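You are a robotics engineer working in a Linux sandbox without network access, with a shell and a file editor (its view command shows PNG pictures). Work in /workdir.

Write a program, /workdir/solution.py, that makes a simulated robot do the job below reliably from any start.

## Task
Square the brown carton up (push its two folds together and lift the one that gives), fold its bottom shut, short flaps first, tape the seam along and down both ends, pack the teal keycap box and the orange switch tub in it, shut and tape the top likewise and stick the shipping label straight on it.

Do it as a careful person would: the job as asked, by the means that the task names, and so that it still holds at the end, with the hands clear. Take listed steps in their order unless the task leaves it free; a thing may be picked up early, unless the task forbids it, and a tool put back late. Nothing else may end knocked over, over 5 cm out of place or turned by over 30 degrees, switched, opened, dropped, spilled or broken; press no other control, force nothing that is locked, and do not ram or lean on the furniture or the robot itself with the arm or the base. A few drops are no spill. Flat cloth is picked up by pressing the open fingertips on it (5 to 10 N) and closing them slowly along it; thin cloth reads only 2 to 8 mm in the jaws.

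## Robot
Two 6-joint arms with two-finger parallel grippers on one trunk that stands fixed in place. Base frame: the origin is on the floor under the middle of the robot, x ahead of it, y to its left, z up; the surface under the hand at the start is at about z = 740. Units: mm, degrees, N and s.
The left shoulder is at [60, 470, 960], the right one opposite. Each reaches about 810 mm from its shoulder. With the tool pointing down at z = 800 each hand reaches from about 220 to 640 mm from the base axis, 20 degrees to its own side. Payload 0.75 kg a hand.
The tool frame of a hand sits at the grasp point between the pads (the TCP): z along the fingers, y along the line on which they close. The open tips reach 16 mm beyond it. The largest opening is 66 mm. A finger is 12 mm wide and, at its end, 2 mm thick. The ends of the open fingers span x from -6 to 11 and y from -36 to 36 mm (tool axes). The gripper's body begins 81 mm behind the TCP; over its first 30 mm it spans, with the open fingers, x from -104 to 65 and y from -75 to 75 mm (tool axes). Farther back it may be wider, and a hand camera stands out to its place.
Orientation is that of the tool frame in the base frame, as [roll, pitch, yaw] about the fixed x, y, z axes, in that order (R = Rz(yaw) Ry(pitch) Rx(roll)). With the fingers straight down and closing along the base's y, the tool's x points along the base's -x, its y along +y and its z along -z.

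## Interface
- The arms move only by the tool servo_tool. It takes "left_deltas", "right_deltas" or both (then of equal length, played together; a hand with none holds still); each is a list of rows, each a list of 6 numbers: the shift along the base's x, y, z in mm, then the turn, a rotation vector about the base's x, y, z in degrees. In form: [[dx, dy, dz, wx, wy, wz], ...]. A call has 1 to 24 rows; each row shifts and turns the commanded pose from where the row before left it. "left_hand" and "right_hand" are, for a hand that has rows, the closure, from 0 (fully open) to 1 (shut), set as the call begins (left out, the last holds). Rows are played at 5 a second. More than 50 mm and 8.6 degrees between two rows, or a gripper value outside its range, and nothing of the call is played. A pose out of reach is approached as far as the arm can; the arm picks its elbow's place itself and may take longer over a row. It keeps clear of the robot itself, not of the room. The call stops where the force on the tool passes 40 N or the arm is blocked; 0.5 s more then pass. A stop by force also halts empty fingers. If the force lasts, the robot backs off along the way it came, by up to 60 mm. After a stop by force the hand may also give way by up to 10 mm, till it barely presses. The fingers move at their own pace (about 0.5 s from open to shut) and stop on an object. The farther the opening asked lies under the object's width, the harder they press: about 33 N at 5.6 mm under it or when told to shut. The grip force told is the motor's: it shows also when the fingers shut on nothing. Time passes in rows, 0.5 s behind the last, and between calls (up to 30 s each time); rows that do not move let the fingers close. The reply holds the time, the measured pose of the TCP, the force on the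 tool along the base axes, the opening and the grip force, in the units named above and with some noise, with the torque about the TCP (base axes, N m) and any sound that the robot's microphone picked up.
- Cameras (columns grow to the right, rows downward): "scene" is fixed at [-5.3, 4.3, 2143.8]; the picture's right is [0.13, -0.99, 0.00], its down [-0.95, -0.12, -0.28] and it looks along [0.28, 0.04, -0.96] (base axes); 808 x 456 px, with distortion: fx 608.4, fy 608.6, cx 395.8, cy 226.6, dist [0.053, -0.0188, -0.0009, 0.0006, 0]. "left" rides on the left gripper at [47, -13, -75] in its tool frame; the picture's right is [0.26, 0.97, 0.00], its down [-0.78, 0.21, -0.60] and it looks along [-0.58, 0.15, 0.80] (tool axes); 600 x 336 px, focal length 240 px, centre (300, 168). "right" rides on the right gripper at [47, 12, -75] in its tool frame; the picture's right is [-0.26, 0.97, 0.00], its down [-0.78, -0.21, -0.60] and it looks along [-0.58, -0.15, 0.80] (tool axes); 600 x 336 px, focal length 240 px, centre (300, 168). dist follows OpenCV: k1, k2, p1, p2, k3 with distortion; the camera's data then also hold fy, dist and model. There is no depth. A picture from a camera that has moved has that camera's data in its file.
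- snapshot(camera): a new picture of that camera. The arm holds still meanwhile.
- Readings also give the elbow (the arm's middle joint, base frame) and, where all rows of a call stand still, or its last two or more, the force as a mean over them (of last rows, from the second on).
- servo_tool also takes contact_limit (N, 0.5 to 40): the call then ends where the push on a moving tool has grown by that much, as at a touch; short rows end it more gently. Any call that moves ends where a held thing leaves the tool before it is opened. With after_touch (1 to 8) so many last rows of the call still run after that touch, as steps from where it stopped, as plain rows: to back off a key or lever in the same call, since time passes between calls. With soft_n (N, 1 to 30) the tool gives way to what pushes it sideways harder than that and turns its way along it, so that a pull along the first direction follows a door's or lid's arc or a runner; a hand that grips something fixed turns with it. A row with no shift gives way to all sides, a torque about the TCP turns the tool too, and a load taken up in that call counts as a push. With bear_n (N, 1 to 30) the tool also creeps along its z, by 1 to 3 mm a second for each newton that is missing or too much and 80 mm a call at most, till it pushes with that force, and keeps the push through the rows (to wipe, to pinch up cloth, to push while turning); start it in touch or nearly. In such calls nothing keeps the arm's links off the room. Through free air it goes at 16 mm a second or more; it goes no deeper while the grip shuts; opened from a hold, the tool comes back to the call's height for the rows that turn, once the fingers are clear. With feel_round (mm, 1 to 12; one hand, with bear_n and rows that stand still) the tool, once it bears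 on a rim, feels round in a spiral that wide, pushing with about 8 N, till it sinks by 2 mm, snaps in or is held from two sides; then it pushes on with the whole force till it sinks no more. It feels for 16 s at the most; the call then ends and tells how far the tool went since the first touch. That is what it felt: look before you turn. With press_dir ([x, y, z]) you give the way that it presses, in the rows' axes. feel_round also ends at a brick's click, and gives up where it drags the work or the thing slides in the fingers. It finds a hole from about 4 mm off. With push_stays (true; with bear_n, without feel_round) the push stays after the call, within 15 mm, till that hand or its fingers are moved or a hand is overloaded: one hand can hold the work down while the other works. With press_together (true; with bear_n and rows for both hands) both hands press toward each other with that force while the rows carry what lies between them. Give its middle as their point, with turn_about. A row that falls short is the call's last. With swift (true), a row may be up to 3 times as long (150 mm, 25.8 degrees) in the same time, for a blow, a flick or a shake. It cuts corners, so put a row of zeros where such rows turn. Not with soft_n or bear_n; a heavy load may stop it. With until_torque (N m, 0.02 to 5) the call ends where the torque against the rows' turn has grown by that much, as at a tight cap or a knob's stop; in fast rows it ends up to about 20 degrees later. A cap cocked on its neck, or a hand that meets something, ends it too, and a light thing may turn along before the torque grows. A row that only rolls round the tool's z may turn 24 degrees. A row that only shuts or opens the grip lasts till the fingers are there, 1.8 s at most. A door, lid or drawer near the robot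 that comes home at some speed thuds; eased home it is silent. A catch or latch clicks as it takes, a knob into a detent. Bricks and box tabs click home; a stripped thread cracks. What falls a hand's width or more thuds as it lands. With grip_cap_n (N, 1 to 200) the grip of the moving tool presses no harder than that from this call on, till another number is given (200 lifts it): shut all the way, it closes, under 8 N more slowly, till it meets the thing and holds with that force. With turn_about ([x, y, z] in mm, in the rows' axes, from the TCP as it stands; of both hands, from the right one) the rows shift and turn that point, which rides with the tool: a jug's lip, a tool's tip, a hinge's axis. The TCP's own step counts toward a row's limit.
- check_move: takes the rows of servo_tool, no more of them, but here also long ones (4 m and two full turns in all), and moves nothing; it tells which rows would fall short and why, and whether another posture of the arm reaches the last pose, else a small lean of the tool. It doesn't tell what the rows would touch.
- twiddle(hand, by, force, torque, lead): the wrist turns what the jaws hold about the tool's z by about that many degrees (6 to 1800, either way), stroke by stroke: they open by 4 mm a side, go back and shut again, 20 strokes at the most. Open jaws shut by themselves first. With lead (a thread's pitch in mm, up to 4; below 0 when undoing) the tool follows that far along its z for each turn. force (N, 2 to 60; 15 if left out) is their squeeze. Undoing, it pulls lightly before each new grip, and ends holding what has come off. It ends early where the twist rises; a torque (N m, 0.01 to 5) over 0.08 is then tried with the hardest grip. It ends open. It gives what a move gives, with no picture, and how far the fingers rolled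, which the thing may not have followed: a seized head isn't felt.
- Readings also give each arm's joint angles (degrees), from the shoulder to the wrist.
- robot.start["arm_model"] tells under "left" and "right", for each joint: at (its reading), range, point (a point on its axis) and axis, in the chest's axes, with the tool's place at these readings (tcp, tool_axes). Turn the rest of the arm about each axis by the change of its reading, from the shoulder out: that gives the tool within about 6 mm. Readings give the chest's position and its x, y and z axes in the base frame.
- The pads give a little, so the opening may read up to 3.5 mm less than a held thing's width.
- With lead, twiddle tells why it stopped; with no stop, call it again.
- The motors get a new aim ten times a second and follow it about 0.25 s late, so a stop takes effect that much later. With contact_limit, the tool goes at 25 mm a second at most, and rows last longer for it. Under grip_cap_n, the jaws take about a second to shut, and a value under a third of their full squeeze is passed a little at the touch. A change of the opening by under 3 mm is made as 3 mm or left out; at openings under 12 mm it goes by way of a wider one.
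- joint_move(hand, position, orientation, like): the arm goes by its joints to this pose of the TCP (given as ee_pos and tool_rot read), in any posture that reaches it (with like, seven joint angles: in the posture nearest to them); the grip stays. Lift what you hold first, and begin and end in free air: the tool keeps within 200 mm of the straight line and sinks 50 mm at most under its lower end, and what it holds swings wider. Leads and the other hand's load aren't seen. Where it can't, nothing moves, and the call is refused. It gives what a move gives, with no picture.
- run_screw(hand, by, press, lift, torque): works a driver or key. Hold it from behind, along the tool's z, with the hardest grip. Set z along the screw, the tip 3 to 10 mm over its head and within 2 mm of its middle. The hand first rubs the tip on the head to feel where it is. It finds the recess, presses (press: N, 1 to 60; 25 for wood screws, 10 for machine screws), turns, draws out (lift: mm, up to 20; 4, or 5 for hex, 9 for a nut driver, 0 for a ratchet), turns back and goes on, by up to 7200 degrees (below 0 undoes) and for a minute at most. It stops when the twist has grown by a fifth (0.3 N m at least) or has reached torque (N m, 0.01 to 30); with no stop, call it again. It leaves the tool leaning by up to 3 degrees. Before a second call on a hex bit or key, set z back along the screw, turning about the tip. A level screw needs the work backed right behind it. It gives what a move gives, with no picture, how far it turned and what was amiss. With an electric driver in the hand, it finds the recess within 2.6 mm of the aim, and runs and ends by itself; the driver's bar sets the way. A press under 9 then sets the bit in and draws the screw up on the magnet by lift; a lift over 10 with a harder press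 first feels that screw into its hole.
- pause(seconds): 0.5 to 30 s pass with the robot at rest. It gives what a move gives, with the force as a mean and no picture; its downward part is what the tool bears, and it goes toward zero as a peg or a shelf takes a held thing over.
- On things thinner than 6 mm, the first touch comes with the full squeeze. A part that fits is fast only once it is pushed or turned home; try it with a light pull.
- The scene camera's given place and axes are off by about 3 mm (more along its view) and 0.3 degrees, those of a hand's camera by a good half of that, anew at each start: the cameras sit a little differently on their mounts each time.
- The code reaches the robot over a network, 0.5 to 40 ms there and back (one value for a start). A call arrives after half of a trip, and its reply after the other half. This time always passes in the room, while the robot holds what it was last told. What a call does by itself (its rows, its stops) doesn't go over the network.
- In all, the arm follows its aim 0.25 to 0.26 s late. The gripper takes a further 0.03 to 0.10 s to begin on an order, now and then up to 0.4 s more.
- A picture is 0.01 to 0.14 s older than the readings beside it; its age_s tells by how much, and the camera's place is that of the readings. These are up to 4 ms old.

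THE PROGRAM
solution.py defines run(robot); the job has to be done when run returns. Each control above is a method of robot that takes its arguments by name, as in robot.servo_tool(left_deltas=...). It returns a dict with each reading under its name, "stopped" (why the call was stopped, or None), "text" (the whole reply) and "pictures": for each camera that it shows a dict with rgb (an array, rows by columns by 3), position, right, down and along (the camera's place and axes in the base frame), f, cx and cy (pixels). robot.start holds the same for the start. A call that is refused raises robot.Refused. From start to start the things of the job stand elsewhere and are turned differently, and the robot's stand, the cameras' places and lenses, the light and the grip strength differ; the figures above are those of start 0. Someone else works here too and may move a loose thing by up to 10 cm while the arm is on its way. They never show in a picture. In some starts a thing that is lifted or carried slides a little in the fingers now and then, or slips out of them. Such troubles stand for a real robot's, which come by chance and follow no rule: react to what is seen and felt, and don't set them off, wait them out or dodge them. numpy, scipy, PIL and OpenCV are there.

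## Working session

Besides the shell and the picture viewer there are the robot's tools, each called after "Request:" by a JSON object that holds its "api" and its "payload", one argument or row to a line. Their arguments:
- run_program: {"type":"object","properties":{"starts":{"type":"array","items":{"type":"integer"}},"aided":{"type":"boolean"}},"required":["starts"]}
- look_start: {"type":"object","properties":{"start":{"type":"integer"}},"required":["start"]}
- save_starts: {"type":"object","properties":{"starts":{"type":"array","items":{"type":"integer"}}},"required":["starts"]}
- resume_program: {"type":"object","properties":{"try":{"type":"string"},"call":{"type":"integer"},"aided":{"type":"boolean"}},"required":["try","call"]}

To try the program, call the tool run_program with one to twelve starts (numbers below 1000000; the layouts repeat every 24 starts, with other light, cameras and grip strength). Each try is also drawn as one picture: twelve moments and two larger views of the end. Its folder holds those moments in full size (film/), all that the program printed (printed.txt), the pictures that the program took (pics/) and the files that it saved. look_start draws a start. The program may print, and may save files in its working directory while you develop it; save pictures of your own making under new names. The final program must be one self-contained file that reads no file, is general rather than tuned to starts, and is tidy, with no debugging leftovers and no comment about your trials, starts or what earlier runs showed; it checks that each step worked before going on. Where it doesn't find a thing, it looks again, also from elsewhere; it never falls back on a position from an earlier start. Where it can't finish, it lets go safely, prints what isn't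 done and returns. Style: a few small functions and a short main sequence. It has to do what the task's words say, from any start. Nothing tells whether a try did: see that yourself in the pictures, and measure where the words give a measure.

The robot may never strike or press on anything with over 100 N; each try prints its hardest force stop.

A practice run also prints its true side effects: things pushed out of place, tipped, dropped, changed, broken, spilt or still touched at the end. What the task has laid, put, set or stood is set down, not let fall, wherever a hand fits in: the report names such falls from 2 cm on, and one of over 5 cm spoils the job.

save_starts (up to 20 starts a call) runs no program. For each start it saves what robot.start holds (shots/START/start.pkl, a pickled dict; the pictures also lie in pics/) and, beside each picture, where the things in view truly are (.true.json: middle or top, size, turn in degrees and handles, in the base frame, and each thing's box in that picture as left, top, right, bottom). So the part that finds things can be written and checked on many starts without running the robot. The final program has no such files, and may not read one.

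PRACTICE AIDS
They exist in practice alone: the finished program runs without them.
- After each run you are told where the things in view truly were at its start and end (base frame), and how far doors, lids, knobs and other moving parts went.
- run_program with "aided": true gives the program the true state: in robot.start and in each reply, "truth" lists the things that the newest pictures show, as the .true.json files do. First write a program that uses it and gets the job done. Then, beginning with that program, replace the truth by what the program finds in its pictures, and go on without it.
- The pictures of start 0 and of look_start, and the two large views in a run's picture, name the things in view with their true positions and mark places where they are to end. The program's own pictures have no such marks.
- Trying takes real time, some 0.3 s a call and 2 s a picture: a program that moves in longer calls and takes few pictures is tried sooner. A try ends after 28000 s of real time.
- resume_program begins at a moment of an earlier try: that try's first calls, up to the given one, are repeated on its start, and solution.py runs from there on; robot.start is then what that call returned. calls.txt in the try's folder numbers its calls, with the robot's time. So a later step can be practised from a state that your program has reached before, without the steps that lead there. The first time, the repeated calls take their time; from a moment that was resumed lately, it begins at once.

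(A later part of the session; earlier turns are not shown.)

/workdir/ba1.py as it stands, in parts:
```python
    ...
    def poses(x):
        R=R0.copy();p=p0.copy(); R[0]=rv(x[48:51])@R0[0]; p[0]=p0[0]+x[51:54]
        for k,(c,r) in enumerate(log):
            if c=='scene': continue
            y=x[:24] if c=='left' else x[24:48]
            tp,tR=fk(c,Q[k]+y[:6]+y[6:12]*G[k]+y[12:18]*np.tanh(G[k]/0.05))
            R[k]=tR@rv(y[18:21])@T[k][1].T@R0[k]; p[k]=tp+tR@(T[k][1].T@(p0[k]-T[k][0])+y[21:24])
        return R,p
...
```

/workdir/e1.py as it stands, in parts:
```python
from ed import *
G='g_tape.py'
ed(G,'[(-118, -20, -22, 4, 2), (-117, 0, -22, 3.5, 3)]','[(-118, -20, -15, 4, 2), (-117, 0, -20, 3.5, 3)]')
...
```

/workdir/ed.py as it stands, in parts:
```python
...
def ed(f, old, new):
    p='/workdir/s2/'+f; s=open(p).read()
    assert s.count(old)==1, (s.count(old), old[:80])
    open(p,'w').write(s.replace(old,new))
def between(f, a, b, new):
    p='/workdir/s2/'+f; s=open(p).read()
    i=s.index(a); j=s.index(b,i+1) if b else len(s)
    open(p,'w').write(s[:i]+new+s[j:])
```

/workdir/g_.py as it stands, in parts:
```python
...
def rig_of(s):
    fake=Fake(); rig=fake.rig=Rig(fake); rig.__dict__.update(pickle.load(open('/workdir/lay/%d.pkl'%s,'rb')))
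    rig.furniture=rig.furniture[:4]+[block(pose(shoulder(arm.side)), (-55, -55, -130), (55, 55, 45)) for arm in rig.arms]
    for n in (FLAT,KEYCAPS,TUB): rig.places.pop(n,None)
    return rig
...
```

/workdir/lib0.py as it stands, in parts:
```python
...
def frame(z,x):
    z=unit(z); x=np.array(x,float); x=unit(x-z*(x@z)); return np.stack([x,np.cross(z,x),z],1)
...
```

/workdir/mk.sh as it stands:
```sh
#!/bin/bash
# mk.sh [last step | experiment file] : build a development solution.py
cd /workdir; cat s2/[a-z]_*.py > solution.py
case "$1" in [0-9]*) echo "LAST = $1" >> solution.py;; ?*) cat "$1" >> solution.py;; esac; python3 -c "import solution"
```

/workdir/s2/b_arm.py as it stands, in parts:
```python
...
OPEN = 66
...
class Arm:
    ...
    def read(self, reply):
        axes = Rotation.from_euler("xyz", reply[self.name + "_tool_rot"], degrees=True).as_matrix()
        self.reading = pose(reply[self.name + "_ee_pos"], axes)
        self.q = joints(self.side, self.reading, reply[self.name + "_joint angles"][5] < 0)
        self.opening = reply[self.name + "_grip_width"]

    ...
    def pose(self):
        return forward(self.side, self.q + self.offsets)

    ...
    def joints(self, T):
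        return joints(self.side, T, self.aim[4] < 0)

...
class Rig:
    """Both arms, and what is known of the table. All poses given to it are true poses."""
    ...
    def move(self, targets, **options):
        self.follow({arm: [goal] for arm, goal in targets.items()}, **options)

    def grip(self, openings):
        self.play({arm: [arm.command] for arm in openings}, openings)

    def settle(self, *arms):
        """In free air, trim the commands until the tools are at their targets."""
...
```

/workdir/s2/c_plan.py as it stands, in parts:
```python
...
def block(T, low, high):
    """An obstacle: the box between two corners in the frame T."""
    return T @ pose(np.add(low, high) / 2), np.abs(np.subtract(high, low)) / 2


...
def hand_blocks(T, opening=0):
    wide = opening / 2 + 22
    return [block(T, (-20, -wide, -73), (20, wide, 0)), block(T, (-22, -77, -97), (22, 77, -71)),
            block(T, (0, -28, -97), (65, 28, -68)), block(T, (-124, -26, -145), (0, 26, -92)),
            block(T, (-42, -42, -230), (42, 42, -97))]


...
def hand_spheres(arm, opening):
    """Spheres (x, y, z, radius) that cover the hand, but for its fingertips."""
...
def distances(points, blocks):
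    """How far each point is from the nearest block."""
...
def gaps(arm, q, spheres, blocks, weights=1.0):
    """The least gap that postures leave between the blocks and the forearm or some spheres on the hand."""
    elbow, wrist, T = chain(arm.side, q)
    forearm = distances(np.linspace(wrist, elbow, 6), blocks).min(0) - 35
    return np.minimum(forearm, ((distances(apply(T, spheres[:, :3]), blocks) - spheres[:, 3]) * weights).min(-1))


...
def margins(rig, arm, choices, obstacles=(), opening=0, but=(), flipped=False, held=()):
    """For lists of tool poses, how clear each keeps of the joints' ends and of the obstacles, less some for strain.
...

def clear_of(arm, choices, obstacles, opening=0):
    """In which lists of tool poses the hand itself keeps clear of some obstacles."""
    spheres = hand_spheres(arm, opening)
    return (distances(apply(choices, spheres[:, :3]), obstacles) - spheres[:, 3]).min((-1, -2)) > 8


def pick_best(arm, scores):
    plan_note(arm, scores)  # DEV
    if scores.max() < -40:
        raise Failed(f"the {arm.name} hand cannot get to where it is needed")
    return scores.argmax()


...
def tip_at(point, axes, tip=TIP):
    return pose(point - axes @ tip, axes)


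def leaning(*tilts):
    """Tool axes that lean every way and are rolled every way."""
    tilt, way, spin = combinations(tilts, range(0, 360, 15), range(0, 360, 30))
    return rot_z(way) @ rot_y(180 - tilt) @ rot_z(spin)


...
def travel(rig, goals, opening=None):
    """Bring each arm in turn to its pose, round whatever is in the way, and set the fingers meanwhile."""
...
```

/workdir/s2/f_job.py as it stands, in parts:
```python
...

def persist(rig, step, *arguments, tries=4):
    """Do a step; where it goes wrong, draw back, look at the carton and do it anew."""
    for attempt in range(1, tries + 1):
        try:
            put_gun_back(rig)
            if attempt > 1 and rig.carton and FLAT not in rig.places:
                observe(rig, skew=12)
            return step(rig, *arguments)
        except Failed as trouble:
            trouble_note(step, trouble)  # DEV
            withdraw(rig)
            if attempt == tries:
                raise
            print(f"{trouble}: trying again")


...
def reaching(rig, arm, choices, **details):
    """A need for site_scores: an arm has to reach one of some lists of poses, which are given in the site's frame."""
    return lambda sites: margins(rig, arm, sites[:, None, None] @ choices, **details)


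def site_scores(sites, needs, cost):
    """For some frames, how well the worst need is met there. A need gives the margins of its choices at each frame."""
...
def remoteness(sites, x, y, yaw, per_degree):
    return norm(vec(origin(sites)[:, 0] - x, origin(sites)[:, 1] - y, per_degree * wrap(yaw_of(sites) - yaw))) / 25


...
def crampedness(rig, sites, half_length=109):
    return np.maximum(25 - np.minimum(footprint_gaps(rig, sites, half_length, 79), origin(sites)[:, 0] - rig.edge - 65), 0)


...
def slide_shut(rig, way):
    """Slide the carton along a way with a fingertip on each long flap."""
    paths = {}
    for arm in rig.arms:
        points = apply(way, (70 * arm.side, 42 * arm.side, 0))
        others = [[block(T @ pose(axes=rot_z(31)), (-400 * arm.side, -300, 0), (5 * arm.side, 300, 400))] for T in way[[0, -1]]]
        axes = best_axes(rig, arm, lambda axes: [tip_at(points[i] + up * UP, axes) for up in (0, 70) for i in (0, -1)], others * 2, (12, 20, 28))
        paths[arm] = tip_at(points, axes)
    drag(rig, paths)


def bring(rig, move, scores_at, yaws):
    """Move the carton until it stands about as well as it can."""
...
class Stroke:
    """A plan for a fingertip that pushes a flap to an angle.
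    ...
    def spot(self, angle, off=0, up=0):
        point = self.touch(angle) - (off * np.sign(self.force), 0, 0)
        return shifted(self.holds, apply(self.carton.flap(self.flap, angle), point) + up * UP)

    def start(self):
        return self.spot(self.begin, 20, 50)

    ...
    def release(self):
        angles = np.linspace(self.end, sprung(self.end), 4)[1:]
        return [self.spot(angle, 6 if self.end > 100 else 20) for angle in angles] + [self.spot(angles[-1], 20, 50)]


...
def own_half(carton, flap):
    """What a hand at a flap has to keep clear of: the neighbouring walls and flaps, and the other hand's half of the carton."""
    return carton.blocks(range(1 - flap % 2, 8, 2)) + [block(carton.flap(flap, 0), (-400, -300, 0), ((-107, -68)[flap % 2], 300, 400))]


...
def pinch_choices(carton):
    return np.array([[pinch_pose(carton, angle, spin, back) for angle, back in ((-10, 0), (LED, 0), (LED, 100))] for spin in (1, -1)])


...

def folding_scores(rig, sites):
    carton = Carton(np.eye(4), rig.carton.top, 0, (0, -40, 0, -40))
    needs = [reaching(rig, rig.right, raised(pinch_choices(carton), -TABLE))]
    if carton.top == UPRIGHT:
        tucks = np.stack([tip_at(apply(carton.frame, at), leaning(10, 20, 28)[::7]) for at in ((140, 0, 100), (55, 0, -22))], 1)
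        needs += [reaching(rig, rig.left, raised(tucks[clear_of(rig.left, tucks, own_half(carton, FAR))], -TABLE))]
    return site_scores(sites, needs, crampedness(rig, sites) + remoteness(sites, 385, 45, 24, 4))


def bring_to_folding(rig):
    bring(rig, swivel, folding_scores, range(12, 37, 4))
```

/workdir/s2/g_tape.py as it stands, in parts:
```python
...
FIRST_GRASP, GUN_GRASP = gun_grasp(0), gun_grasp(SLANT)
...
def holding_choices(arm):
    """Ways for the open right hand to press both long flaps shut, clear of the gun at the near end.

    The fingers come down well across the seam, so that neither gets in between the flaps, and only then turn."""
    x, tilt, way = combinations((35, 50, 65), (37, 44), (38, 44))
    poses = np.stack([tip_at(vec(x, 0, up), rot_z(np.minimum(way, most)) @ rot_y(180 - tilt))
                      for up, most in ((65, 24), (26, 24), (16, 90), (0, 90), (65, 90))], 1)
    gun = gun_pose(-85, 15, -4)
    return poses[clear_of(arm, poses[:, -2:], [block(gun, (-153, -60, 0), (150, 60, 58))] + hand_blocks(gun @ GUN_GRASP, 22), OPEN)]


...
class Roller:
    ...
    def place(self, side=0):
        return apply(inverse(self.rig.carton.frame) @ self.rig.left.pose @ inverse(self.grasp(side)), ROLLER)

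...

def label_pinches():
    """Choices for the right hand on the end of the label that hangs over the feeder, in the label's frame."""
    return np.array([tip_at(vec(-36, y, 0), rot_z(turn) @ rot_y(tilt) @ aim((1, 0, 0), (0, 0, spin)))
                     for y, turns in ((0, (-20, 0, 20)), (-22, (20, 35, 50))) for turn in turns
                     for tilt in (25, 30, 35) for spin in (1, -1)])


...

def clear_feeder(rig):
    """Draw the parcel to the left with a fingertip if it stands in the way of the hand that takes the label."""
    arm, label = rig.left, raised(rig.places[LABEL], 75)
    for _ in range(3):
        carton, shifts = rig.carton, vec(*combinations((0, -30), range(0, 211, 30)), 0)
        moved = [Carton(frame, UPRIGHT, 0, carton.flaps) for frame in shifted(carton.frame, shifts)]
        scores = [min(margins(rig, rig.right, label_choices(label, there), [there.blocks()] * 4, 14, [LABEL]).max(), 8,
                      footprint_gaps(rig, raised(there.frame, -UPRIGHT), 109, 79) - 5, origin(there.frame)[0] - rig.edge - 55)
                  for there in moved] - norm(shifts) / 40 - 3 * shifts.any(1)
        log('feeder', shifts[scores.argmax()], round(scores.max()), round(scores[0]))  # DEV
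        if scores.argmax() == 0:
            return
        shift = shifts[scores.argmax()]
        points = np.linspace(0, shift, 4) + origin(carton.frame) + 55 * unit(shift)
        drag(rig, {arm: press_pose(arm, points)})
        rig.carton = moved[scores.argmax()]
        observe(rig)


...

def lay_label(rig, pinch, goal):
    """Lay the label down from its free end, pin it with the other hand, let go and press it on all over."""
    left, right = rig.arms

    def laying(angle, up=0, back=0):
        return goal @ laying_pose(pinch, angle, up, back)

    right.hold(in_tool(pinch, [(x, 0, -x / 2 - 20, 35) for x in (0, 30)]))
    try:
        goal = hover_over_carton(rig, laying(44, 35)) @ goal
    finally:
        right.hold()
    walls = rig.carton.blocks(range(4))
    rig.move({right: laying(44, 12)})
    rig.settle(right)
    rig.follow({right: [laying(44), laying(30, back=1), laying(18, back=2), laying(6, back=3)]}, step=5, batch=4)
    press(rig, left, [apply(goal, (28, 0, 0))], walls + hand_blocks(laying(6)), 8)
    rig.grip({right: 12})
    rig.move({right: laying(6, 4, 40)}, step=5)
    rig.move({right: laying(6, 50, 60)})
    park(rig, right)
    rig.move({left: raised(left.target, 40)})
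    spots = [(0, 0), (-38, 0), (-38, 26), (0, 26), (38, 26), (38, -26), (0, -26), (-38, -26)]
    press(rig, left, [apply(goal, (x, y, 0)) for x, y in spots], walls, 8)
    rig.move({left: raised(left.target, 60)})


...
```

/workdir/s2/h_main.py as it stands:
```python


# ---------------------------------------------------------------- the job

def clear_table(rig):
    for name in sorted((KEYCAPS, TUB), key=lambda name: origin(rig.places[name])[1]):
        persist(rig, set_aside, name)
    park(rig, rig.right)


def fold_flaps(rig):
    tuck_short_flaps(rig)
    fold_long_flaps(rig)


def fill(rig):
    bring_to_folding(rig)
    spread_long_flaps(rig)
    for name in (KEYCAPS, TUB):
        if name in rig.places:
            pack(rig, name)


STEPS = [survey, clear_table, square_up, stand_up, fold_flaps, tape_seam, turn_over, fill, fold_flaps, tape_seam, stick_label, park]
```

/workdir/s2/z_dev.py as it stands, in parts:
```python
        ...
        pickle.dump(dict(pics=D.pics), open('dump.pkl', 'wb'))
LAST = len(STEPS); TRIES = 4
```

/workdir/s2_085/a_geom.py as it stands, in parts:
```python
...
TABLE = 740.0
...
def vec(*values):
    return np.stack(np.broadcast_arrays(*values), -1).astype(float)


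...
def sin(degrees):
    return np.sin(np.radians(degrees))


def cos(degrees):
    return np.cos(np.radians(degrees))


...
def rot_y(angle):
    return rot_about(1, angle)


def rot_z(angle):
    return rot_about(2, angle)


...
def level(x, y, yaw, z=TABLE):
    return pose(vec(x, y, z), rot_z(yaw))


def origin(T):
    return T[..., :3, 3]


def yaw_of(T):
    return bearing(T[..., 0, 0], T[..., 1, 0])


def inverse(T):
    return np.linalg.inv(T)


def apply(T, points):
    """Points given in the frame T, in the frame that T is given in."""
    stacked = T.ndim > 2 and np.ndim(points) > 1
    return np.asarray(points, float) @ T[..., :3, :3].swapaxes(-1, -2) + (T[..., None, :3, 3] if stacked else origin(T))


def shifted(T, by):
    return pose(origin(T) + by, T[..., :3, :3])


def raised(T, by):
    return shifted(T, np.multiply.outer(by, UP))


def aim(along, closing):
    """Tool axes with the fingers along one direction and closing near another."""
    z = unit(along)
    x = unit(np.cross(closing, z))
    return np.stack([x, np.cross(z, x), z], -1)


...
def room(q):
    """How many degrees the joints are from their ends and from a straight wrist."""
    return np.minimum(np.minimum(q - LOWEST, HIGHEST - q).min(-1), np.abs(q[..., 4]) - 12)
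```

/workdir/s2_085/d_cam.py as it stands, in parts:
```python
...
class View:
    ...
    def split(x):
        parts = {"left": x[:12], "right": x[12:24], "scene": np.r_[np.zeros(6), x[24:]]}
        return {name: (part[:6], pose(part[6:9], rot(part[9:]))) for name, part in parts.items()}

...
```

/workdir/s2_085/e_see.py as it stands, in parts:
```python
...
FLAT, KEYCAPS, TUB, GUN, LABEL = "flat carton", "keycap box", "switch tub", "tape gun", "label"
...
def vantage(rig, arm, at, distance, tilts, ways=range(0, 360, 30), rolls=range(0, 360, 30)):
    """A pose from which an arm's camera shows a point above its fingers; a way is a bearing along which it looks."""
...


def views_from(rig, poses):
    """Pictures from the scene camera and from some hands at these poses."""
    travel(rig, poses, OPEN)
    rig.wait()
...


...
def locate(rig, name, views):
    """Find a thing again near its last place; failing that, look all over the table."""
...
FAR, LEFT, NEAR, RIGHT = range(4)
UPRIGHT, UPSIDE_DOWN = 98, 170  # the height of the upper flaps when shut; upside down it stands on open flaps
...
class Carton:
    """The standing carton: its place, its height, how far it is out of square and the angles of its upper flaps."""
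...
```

View /workdir/v/a.png

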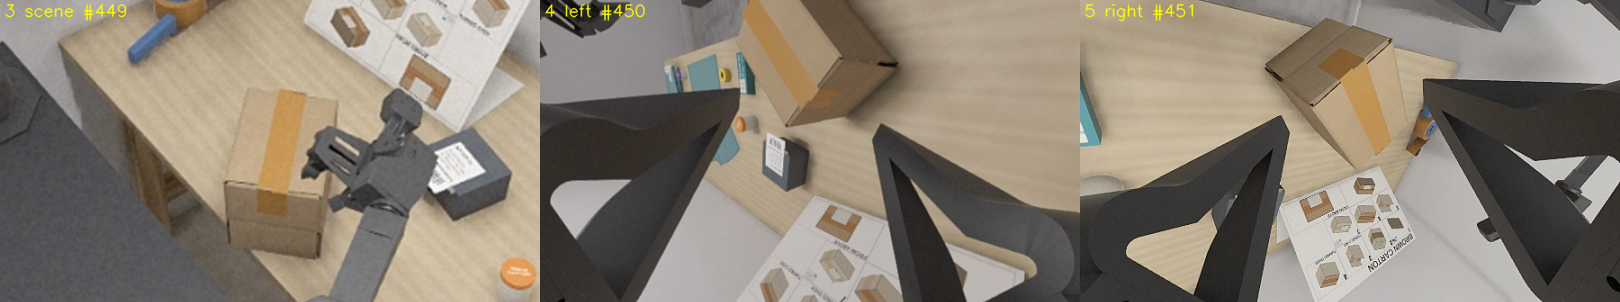

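```bash
cd /workdir && cp -r s2 s2_094 && cat dr.sh && ls lay && time ./dr.sh
```

```text
#!/bin/bash
# dr.sh : dry runs of all stored layouts, short
cd /workdir; (python3 dry.py 0 1 2 3 4 5 > /tmp/d1.txt 2>&1 &  python3 dry.py 6 8 13 17 21 > /tmp/d2.txt 2>&1; wait)
cat /tmp/d1.txt /tmp/d2.txt | grep -v "^ *slide clear\|^ *inside\|^ *label\|^ *seam\|site squar" | awk '!/site/ || ($2 $3 $4 $5 != p) {print} /site/{p=$2 $3 $4 $5}' | sed -E 's/_scores:[0-9]+//; s/ margins//; s/ here.*//; s/\. +/ /g; s/\.\]/]/; s/^ +//; s/site //' | cut -c1-200 | tr '\n' ';' | sed 's/;start/\nstart/g'
0.pkl
1.pkl
13.pkl
17.pkl
2.pkl
21.pkl
3.pkl
4.pkl
5.pkl
6.pkl
8.pkl
start 0 edge 198.0;folding [380 50] 24 [16] score 10;taping [392 35] 48 [11, 12] score 9;turning [380 35] 5 [14, 13] score 10;folding [380 50] 24 [15, 18] score 10;plan tuck_short_flaps:1681 l -24;taping [368 35] 48 [12, 15] score 9;feeder [0 0 0] 8 8;calls 425 cpu 32 
start 1 edge 194.0;folding [380 50] 24 [16] score 10;taping [356 35] 48 [17, 16] score 8;turning [380 35] 5 [14, 11] score 10;folding [380 50] 24 [15, 18] score 10;plan tuck_short_flaps:1681 l -24;taping [356 50] 52 [12, 10] score 8;feeder [0 0 0] 8 8;calls 426 cpu 31 drag/r/furn1:2
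start 2 edge 294.0;plan stand_up:1429 l -2;folding [394 50] 24 [16] score 10;taping [394 35] 44 [18, 17] score 9;turning [394 35] 10 [14, 15] score 10;folding [394 50] 24 [16, 18] score 10;plan tuck_short_flaps:1681 l -22;taping [394 35] 44 [17, 17] score 9;feeder [0 0 0] 8 8;calls 437 cpu 13 
start 3 edge 250.0;folding [386 50] 24 [16] score 10;taping [398 35] 44 [18, 17] score 9;turning [386 35] 10 [14, 15] score 10;folding [386 50] 24 [15, 18] score 10;plan tuck_short_flaps:1681 l -23;taping [398 35] 44 [17, 17] score 9;feeder [0 0 0] -999 -999;plan take_label:2111 r -999;TROUBLE stick_label the right hand cannot get to where it is needed #383 [('stick_label', 2161), ('take_label', 2111)];calls 383 cpu 21 
start 4 edge 306.0;folding [406 50] 24 [16] score 9;taping [406 35] 44 [18, 16] score 9;turning [406 35] 10 [14, 15] score 9;folding [406 50] 24 [16, 14] score 9;plan tuck_short_flaps:1681 l -21;taping [406 35] 44 [17, 17] score 9;calls 398 cpu 11 
start 5 edge 198.0;folding [356 50] 24 [16] score 9;taping [368 35] 48 [18, 15] score 9;turning [356 20] 5 [14, 14] score 9;folding [356 50] 24 [15, 19] score 9;plan tuck_short_flaps:1681 l -7;taping [368 35] 48 [12, 15] score 9;feeder [0 0 0] -999 -999;plan take_label:2111 r -999;TROUBLE stick_label the right hand cannot get to where it is needed #399 [('stick_label', 2161), ('take_label', 2111)];calls 399 cpu 28 
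start 6 edge 198.0;folding [356 50] 24 [16] score 9;taping [368 35] 48 [18, 15] score 9;turning [368 35] 5 [14, 14] score 9;folding [356 50] 24 [15, 19] score 9;plan tuck_short_flaps:1681 l -7;taping [368 35] 48 [12, 15] score 9;feeder [0 0 0] -999 -999;plan take_label:2111 r -999;TROUBLE stick_label the right hand cannot get to where it is needed #401 [('stick_label', 2161), ('take_label', 2111)];calls 401 cpu 29 drag/r/furn1:3
start 8 edge 250.0;plan stand_up:1429 l 1;folding [386 50] 24 [16] score 10;taping [398 35] 44 [18, 17] score 9;turning [386 35] 10 [14, 15] score 10;folding [386 50] 24 [15, 18] score 10;plan tuck_short_flaps:1681 l -23;taping [398 35] 44 [17, 17] score 9;calls 409 cpu 26 
start 13 edge 194.0;plan stand_up:1429 l -4;folding [380 50] 24 [16] score 10;taping [356 50] 44 [18, 18] score 8;turning [332 80] -10 [14, 5] score 1;plan slide_shut:1477 l -17;folding [380 50] 24 [15, 18] score 10;plan tuck_short_flaps:1681 l -24;taping [380 80] 44 [12, 18] score 8;feeder [0 0 0] 8 8;calls 440 cpu 26 set_down/l/flat carton:-11 carry/r/flat carton:2 wedge_open/l/furn1:2 stand_up/l/furn0:1 stand_up/l/tape gun:0
start 17 edge 250.0;folding [386 50] 24 [16] score 10;taping [398 35] 44 [18, 17] score 9;turning [398 50] 15 [14, 11] score 9;folding [386 50] 24 [15, 18] score 10;plan carry:1183 r -7;plan tuck_short_flaps:1681 l -23;taping [398 35] 44 [10, 17] score 9;feeder [0 0 0] -2 -2;plan take_label:2111 r -2;calls 444 cpu 22 
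start 21 edge 198.0;plan carry:1183 l 3;folding [380 50] 24 [16] score 10;taping [380 35] 48 [18, 14] score 9;turning [356 50] 0 [10, 10] score 8;folding [380 50] 24 [15, 18] score 10;plan tuck_short_flaps:1681 l -24;taping [368 35] 48 [12, 15] score 9;feeder [-30 90 0] 3 -9;feeder [0 0 0] 8 8;calls 442 cpu 31 set_down/l/flat carton:-11 carry/r/flat carton:2 wedge_open/l/tape gun:-1;
real	2m16.766s
user	4m23.414s
sys	0m5.426s
```

```bash
cd /workdir && cat > /tmp/q.py <<'E'
import sys; sys.argv=['x']
exec(open('g_.py').read().split("if __name__=='__main__':\n  for")[0])
def main():
    rig=rig_of(0)
    for site in ((380,50,24),(380,50,30),(356,50,24),(380,80,24),(356,80,30)):
      for fl in (-44,-30):
        c=rig.carton=Carton(level(*site),UPRIGHT,0,(0,fl,0,fl))
        s=Stroke.__new__(Tucking); s.arm,s.carton,s.flap,s.holds,s.force,s.begin,s.end=rig.left,c,FAR,tip_at(0, leaning(10, 20, 28, 36)),-4,0,110
        ch=np.stack([s.spot(a) for a in np.linspace(0,110,4)]+[s.start(),s.release()[-1]],1); ob=own_half(c,FAR)
        m=margins(rig,rig.left,ch,[ob]*5); i=m.argmax(); q=joints(1,ch[i])
        print(site,fl,m.max().round(),'free',margins(rig,rig.left,ch).max().round(),'room',room(q).round(),'z',ch[i,0,:3,2].round(2),'x',ch[i,0,:3,0].round(2))
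        print('    ',[gaps(rig.left,q[:5],hand_spheres(rig.left,0),[b]).round().astype(int).tolist() for b in ob], q[4])
main()
E
python3 /tmp/q.py
```

```text
(380, 50, 24) -44 -24.0 free 20.0 room [30. 34. 34. 30. 29. 38.] z [-0.1 -0.6 -0.8] x [-1.   0.3  0. ]
     [[86, 76, 48, 13, 133], [103, 95, 79, 71, 146], [80, 48, 19, -4, 120], [103, 95, 79, 71, 142], [0, -7, -12, -23, 7]] [26.5 41.  55.4 36.1 78.   5.6]
(380, 50, 24) -30 -24.0 free 20.0 room [30. 34. 34. 30. 29. 38.] z [-0.1 -0.6 -0.8] x [-1.   0.3  0. ]
     [[86, 76, 48, 13, 133], [103, 95, 79, 71, 146], [67, 34, 6, -6, 104], [100, 93, 79, 71, 130], [0, -7, -12, -23, 7]] [26.5 41.  55.4 36.1 78.   5.6]
(380, 50, 30) -44 6.0 free 20.0 room [24. 29. 29. 26. 22. 32.] z [-0.3 -0.5 -0.8] x [-0.9  0.5  0. ]
     [[90, 80, 58, 30, 136], [100, 91, 75, 64, 143], [90, 76, 50, 31, 129], [100, 90, 75, 64, 139], [38, 17, 7, 10, 46]] [25.5 47.5 43.5 35.9 91.9 -4.2]
(380, 50, 30) -30 6.0 free 20.0 room [24. 29. 29. 26. 22. 32.] z [-0.3 -0.5 -0.8] x [-0.9  0.5  0. ]
     [[90, 80, 58, 30, 136], [100, 91, 75, 64, 143], [80, 65, 42, 28, 114], [96, 89, 75, 64, 126], [38, 17, 7, 10, 46]] [25.5 47.5 43.5 35.9 91.9 -4.2]
(356, 50, 24) -44 -7.0 free 20.0 room [18. 24. 25. 22.  5. 28.] z [-0.4 -0.4 -0.8] x [-0.9  0.3  0.3]
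     [[92, 84, 58, 25, 137], [98, 89, 72, 59, 142], [92, 72, 42, 21, 131], [98, 88, 72, 60, 137], [28, 5, -5, -1, 43]] [ 28.   59.5  20.6  36.2 108.   22. ]
(356, 50, 24) -30 -7.0 free 20.0 room [18. 24. 25. 22.  5. 28.] z [-0.4 -0.4 -0.8] x [-0.9  0.3  0.3]
     [[92, 84, 58, 25, 137], [98, 89, 72, 59, 142], [85, 58, 32, 17, 117], [95, 86, 72, 60, 125], [28, 5, -5, -1, 43]] [ 28.   59.5  20.6  36.2 108.   22. ]
(380, 80, 24) -44 -35.0 free 20.0 room [25. 31. 31. 28. 23. 35.] z [-0.3 -0.5 -0.8] x [-0.9  0.1  0.3]
     [[90, 81, 51, 17, 135], [101, 92, 76, 67, 144], [81, 50, 23, -2, 127], [101, 92, 76, 67, 140], [-2, -25, -33, -27, 7]] [23.5 47.1 44.4 35.8 92.6 23.9]
(380, 80, 24) -30 -35.0 free 20.0 room [25. 31. 31. 28. 23. 35.] z [-0.3 -0.5 -0.8] x [-0.9  0.1  0.3]
     [[90, 81, 51, 17, 135], [101, 92, 76, 67, 144], [71, 35, 8, -9, 111], [99, 90, 76, 67, 129], [-2, -25, -33, -27, 7]] [23.5 47.1 44.4 35.8 92.6 23.9]
(356, 80, 30) -44 14.0 free 20.0 room [25. 29. 29. 26. 23. 33.] z [-0.4 -0.4 -0.8] x [-0.9  0.3  0.3]
     [[93, 85, 61, 31, 138], [97, 87, 71, 56, 141], [93, 81, 51, 30, 132], [96, 87, 71, 56, 136], [46, 24, 15, 20, 55]] [ 24.4  46.8  45.   34.  100.5  12.1]
(356, 80, 30) -30 14.0 free 20.0 room [25. 29. 29. 26. 23. 33.] z [-0.4 -0.4 -0.8] x [-0.9  0.3  0.3]
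     [[93, 85, 61, 31, 138], [97, 87, 71, 56, 141], [88, 68, 42, 27, 119], [93, 85, 71, 56, 123], [46, 24, 15, 20, 55]] [ 24.4  46.8  45.   34.  100.5  12.1]
```

```bash
cd /workdir && cat > /tmp/e.py <<'E'
from ed import *
ed('f_job.py','(-400, -300, 0), ((-107, -68)[flap % 2], 300, 400))]','(-400, -180, 0), ((-107, -68)[flap % 2], 180, 400))]')
ed('f_job.py','(-400 * arm.side, -300, 0), (5 * arm.side, 300, 400))]','(-400 * arm.side, -180, 0), (5 * arm.side, 180, 400))]')
between('f_job.py','def folding_scores(','def bring_to_folding(','''def folding_scores(rig, sites):
    needs = [reaching(rig, rig.right, raised(pinch_choices(Carton(np.eye(4), rig.carton.top)), -TABLE))]
    return site_scores(sites, needs, crampedness(rig, sites) + remoteness(sites, 380, 45, 26, 4))


''')
between('c_plan.py','def clear_of(','def pick_best(','''def hand_gaps(arm, choices, obstacles, opening):
    """For lists of tool poses, how clear the hand itself keeps of some obstacles."""
    spheres = hand_spheres(arm, opening)
    return (distances(apply(choices, spheres[:, :3]), obstacles) - spheres[:, 3]).min((-1, -2))


''')
ed('g_tape.py','''    return poses[clear_of(arm, poses[:, -2:], [block(gun, (-153, -60, 0), (150, 60, 58))] + hand_blocks(gun @ GUN_GRASP, 22), OPEN)]''',
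'''    return poses[hand_gaps(arm, poses[:, -2:], [block(gun, (-153, -60, 0), (150, 60, 58))] + hand_blocks(gun @ GUN_GRASP, 22), OPEN) > 8]''')
between('g_tape.py','def label_pinches(','def lay_label(','''# Choices for the right hand on the end of the label that hangs over the feeder, in the label's frame.
PINCHES = np.array([tip_at(vec(-36, y, 0), rot_z(turn) @ rot_y(tilt) @ aim((1, 0, 0), (0, 0, spin)))
                    for y, turns in ((0, (-20, 0, 20)), (-22, (20, 35, 50))) for turn in turns for tilt in (25, 30, 35) for spin in (1, -1)])
PEELING = np.stack([PINCHES @ pose((0, 0, -45)), PINCHES, shifted(PINCHES, (-32, 0, 80))], 1)
LABEL_GOALS = pose(axes=rot_z(vec(0, 180)))


def laying_pose(pinch, angle, up=0, back=0):
    """The hand that holds the label by one end while the other end lies in its place."""
    return shifted(pinch, (86 - 86 * cos(angle) - back, 0, 86 * sin(angle) + up))


def label_margins(rig, tops):
    """For some places of the parcel's top, the margins of each goal of the label with each pinch."""
    arm, peeling = rig.right, raised(rig.places[LABEL], 75) @ PEELING
    laying = LABEL_GOALS[:, None, None] @ np.stack([laying_pose(PINCHES, *at) for at in ((44, 35), (6,), (6, 50, 60))], 1)
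    beside = hand_gaps(arm, inverse(tops)[:, None, None] @ peeling, [block(np.eye(4), (-109, -79, -UPRIGHT), (109, 79, 0))], 14)
    taking = np.minimum(margins(rig, arm, peeling, opening=14, but=[LABEL]), beside - 6)
    return np.minimum(margins(rig, arm, tops[:, None, None, None] @ laying, opening=14), taking[:, None]).reshape(len(tops), -1)


def labelling_scores(rig, sites):
    here = raised(rig.carton.frame, -UPRIGHT)
    return site_scores(sites, [lambda sites: label_margins(rig, raised(sites, UPRIGHT))],
                       crampedness(rig, sites) + remoteness(sites, *origin(here)[:2], yaw_of(here), 2))


def take_label(rig):
    """Peel the label off its feeder. Returns the hand's pose on the label and the label's goal."""
    arm, at = rig.right, origin(raised(rig.places[LABEL], 75))
    label = raised(locate(rig, LABEL, views_from(rig, {arm: vantage(rig, arm, at, 230, (0, 15, 30))})), 75)
    goal, pinch = divmod(pick_best(arm, label_margins(rig, rig.carton.frame[None])[0]), len(PINCHES))
    before, pinching, peeled = label @ PEELING[pinch]
    travel(rig, {arm: raised(before, 40)}, 22)
    rig.move({arm: before})
    rig.settle(arm)
    rig.move({arm: pinching}, step=6)
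    rig.settle(arm)
    rig.grip({arm: 0})
    rig.move({arm: peeled}, step=6, batch=4)
    return PINCHES[pinch], rig.carton.frame @ LABEL_GOALS[goal]


''')
ed('g_tape.py','        clear_feeder(rig)\n','        bring(rig, slide_shut, labelling_scores, range(0, 49, 8))\n')
between('h_main.py','STEPS = [','\0','') if 0 else 0
s=open('s2/h_main.py').read()
s=s[:s.index('STEPS = [')]+'''STEPS = [(survey, "finding the things"), (clear_table, "making room"), (square_up, "squaring the carton up"),
         (stand_up, "standing it on end"), (fold_flaps, "folding its bottom shut"), (tape_seam, "taping its bottom"),
         (turn_over, "turning it upright"), (fill, "packing it"), (fold_flaps, "folding its top shut"),
         (tape_seam, "taping its top"), (stick_label, "sticking the label on")]


def run(robot):
    rig = Rig(robot)
    for number, (step, _) in enumerate(STEPS):
        try:
            persist(rig, step)
        except Failed as trouble:
            print(f"Stopped because {trouble}. Not done: {', '.join(name for _, name in STEPS[number:])}.")
            break
    with contextlib.suppress(Failed):
        persist(rig, park, look=False)
'''
open('s2/h_main.py','w').write(s)
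ed('f_job.py','def persist(rig, step, *arguments, tries=4):','def persist(rig, step, *arguments, tries=4, look=True):')
ed('f_job.py','if attempt > 1 and rig.carton and FLAT not in rig.places:','if look and attempt > 1 and rig.carton and FLAT not in rig.places:')
ed('z_dev.py','LAST = len(STEPS); TRIES = 4','STEPS = [s for s, _ in STEPS] + [park]; LAST = len(STEPS); TRIES = 4')
E
python3 /tmp/e.py; ./mk.sh; ./dr.sh | sed -E 's/ score [0-9]+//g'
```

```text
start 0 edge 198.0;folding [380 50] 24 [16];taping [392 35] 48 [11, 12];turning [380 35] 5 [14, 13];folding [380 50] 24 [15];plan tuck_short_flaps:1681 l -15;taping [368 35] 48 [12, 15];labelling [368 35] 48 [16];calls 417 cpu 36 
start 1 edge 194.0;folding [380 50] 24 [16];taping [356 35] 48 [17, 16];turning [380 35] 5 [14, 11];folding [380 50] 24 [15];plan tuck_short_flaps:1681 l -15;taping [356 50] 52 [12, 10];labelling [356 50] 52 [18];calls 418 cpu 31 drag/r/furn1:2
start 2 edge 294.0;plan stand_up:1429 l -2;folding [394 50] 24 [16];taping [394 35] 44 [18, 17];turning [394 35] 10 [14, 15];folding [394 50] 24 [16];plan tuck_short_flaps:1681 l -3;taping [394 35] 44 [17, 17];labelling [394 35] 44 [16];calls 426 cpu 13 
start 3 edge 250.0;folding [374 50] 24 [16];taping [398 35] 44 [18, 17];turning [386 35] 10 [14, 15];folding [374 50] 24 [15];plan tuck_short_flaps:1681 l -1;taping [398 35] 44 [17, 17];labelling [362 80] 40 [10];calls 428 cpu 23 
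start 4 edge 306.0;folding [406 50] 24 [16];taping [406 35] 44 [18, 16];turning [406 35] 10 [14, 15];folding [406 50] 24 [16];plan tuck_short_flaps:1681 l -16;taping [406 35] 44 [17, 17];labelling [406 35] 44 [12];calls 432 cpu 12 hover_over_carton/r/room:0
start 5 edge 198.0;folding [356 50] 24 [16];taping [368 35] 48 [18, 15];turning [356 20] 5 [14, 14];folding [356 50] 24 [15];plan tuck_short_flaps:1681 l -10;taping [368 35] 48 [12, 15];labelling [332 80] 40 [11];calls 446 cpu 34 hover_over_carton/r/room:1
start 6 edge 198.0;folding [356 50] 24 [16];taping [368 35] 48 [18, 15];turning [368 35] 5 [14, 14];folding [356 50] 24 [15];plan tuck_short_flaps:1681 l -13;taping [368 35] 48 [12, 15];labelling [332 125] 48 [10];calls 449 cpu 39 drag/r/furn1:3
start 8 edge 250.0;plan stand_up:1429 l 1;folding [374 50] 24 [16];taping [398 35] 44 [18, 17];turning [386 35] 10 [14, 15];folding [374 50] 24 [15];plan tuck_short_flaps:1681 l -1;taping [398 35] 44 [17, 17];labelling [398 35] 44 [16];calls 443 cpu 25 
start 13 edge 194.0;plan stand_up:1429 l -4;folding [380 50] 24 [16];taping [356 50] 44 [18, 18];turning [332 80] -10 [14, 5];folding [380 50] 24 [15];taping [380 80] 44 [12, 18];labelling [380 80] 44 [18];calls 440 cpu 32 set_down/l/flat carton:-11 carry/r/flat carton:2 wedge_open/l/furn1:2 stand_up/l/furn0:1 stand_up/l/tape gun:0
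start 17 edge 250.0;folding [374 50] 24 [16];taping [398 35] 44 [18, 17];turning [398 50] 15 [14, 11];folding [374 50] 24 [15];plan carry:1183 r -11;taping [398 35] 44 [10, 17];labelling [398 35] 44 [-1] score -1;plan take_label:2095 r -1;calls 436 cpu 24 
start 21 edge 198.0;plan carry:1183 l 3;folding [380 50] 24 [16];taping [380 35] 48 [18, 14];turning [356 50] 0 [10, 10];folding [380 50] 24 [15];taping [368 35] 48 [12, 15];labelling [368 35] 48 [15];calls 437 cpu 31 set_down/l/flat carton:-11 carry/r/flat carton:2 wedge_open/l/tape gun:-1;
```

```bash
cd /workdir && sed -i 's/for site in ((380,50,24).*/for site in ((380,50,24),(380,50,28),(380,50,32),(406,50,24),(406,50,30),(356,50,24),(356,50,30)):/; s/for fl in (-44,-30)/for fl in (-44,)/; s/rig_of(0)/rig_of(4)/' /tmp/q.py && python3 /tmp/q.py; grep -h "^carton" runs/07[69]_start[01]/log.txt | tail -22 | cut -c1-70
```

```text
(380, 50, 24) -44 19.0 free 20.0 room [22. 28. 29. 26. 15. 31.] z [-0.2 -0.4 -0.9] x [-0.9  0.5  0. ]
     [[91, 83, 61, 32, 137], [100, 92, 75, 63, 144], [91, 79, 50, 27, 130], [100, 92, 75, 64, 139], [62, 39, 24, 24, 70]] [28.9 52.3 31.3 28.2 96.2  2.1]
(380, 50, 28) -44 19.0 free 20.0 room [24. 29. 29. 26. 21. 32.] z [-0.2 -0.4 -0.9] x [-0.9  0.5  0. ]
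     [[92, 84, 62, 35, 137], [99, 92, 74, 62, 144], [92, 82, 55, 33, 131], [99, 91, 74, 63, 138], [75, 52, 28, 27, 83]] [28.3 48.6 38.3 28.  93.5 -0. ]
(380, 50, 32) -44 19.0 free 20.0 room [26. 30. 30. 27. 24. 33.] z [-0.2 -0.4 -0.9] x [-0.9  0.5  0. ]
     [[93, 85, 63, 40, 138], [99, 91, 74, 61, 143], [92, 83, 61, 38, 131], [99, 90, 74, 61, 137], [88, 53, 29, 27, 97]] [27.8 45.5 44.1 28.  91.3 -1.8]
(406, 50, 24) -44 14.0 free 19.0 room [24. 30. 30. 27. 22. 33.] z [-0.1 -0.6 -0.8] x [-0.7  0.6 -0.3]
     [[87, 76, 51, 25, 133], [104, 95, 80, 70, 146], [71, 63, 41, 16, 120], [104, 95, 80, 71, 142], [70, 45, 21, 20, 82]] [ 25.5  48.2  42.1  35.6  83.7 -21.7]
(406, 50, 30) -44 17.0 free 19.0 room [27. 31. 31. 28. 25. 34.] z [-0.1 -0.5 -0.9] x [-0.2 -0.8  0.5]
     [[87, 79, 56, 30, 133], [103, 96, 80, 69, 146], [78, 71, 39, 22, 125], [103, 96, 80, 70, 141], [75, 48, 24, 22, 88]] [ 26.8  44.8  45.7  27.5  84.1 100.3]
(356, 50, 24) -44 19.0 free 20.0 room [28. 32. 32. 29. 26. 36.] z [-0.2 -0.4 -0.9] x [-0.9  0.5  0. ]
     [[91, 83, 61, 32, 137], [100, 92, 75, 63, 144], [91, 79, 50, 27, 130], [100, 92, 75, 64, 139], [66, 44, 28, 27, 75]] [30.1 44.  47.  28.  89.1 -0.3]
(356, 50, 30) -44 19.0 free 20.0 room [30. 34. 33. 30. 30. 37.] z [-0.2 -0.4 -0.9] x [-0.9  0.5  0. ]
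     [[92, 84, 63, 38, 137], [99, 91, 74, 62, 144], [92, 82, 58, 36, 131], [99, 91, 74, 62, 138], [86, 53, 29, 27, 95]] [29.3 40.3 53.6 28.  86.9 -2.5]
carton #458 P0 q0.28 [391   8  35  -3  10 -41  22 -39] true [389.   9.
carton #474 P3 q0.34 [390   0  31  -3  92 -40  72 -39] true [390.   1.
carton #486 P6 q0.33 [357  34  31  -3  92 -39  72 -39] true [358.  35.
carton #502 P9 q0.33 [360  29  28  -2  69 -13  74   1] true [359.  31.
carton #531 P12 q0.28 [355  34  29  -2  85 -13  86  46] true [355.  34
carton #553 P15 q0.30 [357  36  29  -6  91  50  87  53] true [357.  36
carton #634 P25 q0.22 [358  36  29   0  87  91  85  91] true [356.  36
```

```bash
cd /workdir && sed -i 's/remoteness(sites, 380, 45, 26, 4))/remoteness(sites, 380, 45, 26, 12))/; s/bring(rig, swivel, folding_scores, range(12, 37, 4))/bring(rig, swivel, folding_scores, range(18, 35, 4))/' s2/f_job.py && ./mk.sh && python3 dry.py 0 4 | grep -v "slide cl\|squaring" | cut -c1-110
```

```text
start 0 edge 198.0
    site folding_scores:1703 [380.  50.] 26 margins [16] score 10 here -1025
    site folding_scores:1703 [380.  50.] 26 margins [16] score 10 here 10
    site taping_scores:1766 [392.  35.] 48 margins [11, 12] score 9 here -1004
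    site taping_scores:1766 [392.  35.] 48 margins [11, 12] score 9 here 9
    site turning_scores:2010 [380.  35.] 5 margins [14, 13] score 10 here -1004
    site turning_scores:2010 [380.  35.] 5 margins [14, 13] score 10 here 10
    site folding_scores:1703 [380.  50.] 26 margins [15] score 10 here 0
    site folding_scores:1703 [380.  50.] 26 margins [15] score 10 here 10
    inside keycap box [np.int64(1584), np.int64(1584)]
    inside switch tub [np.int64(1584), np.int64(1584)]
    site folding_scores:1703 [380.  50.] 26 margins [15] score 10 here 10
    site folding_scores:1703 [380.  50.] 26 margins [15] score 10 here 10
    site taping_scores:1766 [368.  35.] 48 margins [12, 15] score 9 here -1004
    site taping_scores:1766 [368.  35.] 48 margins [12, 15] score 9 here 9
    site labelling_scores:2087 [368.  35.] 48 margins [16] score 10 here 10
    label [0. 0. 0.] 0.0
    calls 425 cpu 36 
start 4 edge 306.0
    site folding_scores:1703 [406.  65.] 26 margins [13] score 9 here -1025
    site folding_scores:1703 [406.  65.] 26 margins [13] score 9 here 9
    site taping_scores:1766 [406.  35.] 44 margins [18, 16] score 9 here -1004
    site taping_scores:1766 [406.  35.] 44 margins [18, 16] score 9 here 9
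    site turning_scores:2010 [406.  35.] 10 margins [14, 15] score 9 here -50
    site turning_scores:2010 [406.  35.] 10 margins [14, 15] score 9 here 9
    site folding_scores:1703 [406.  65.] 26 margins [11] score 9 here 2
    site folding_scores:1703 [406.  65.] 26 margins [11] score 9 here 9
    plan carry:1183 r -5
    inside keycap box [np.int64(1584), np.int64(1584)]
    plan carry:1183 r -3
    inside switch tub [np.int64(1584), np.int64(1584)]
    site folding_scores:1703 [406.  65.] 26 margins [11] score 9 here 9
    site folding_scores:1703 [406.  65.] 26 margins [11] score 9 here 9
    site taping_scores:1766 [406.  35.] 44 margins [17, 17] score 9 here -1004
    site taping_scores:1766 [406.  35.] 44 margins [17, 17] score 9 here 9
    site labelling_scores:2087 [406.  35.] 44 margins [12] score 10 here 10
    label [0. 0. 0.] 0.0
    calls 442 cpu 14 hover_over_carton/r/room:0
```

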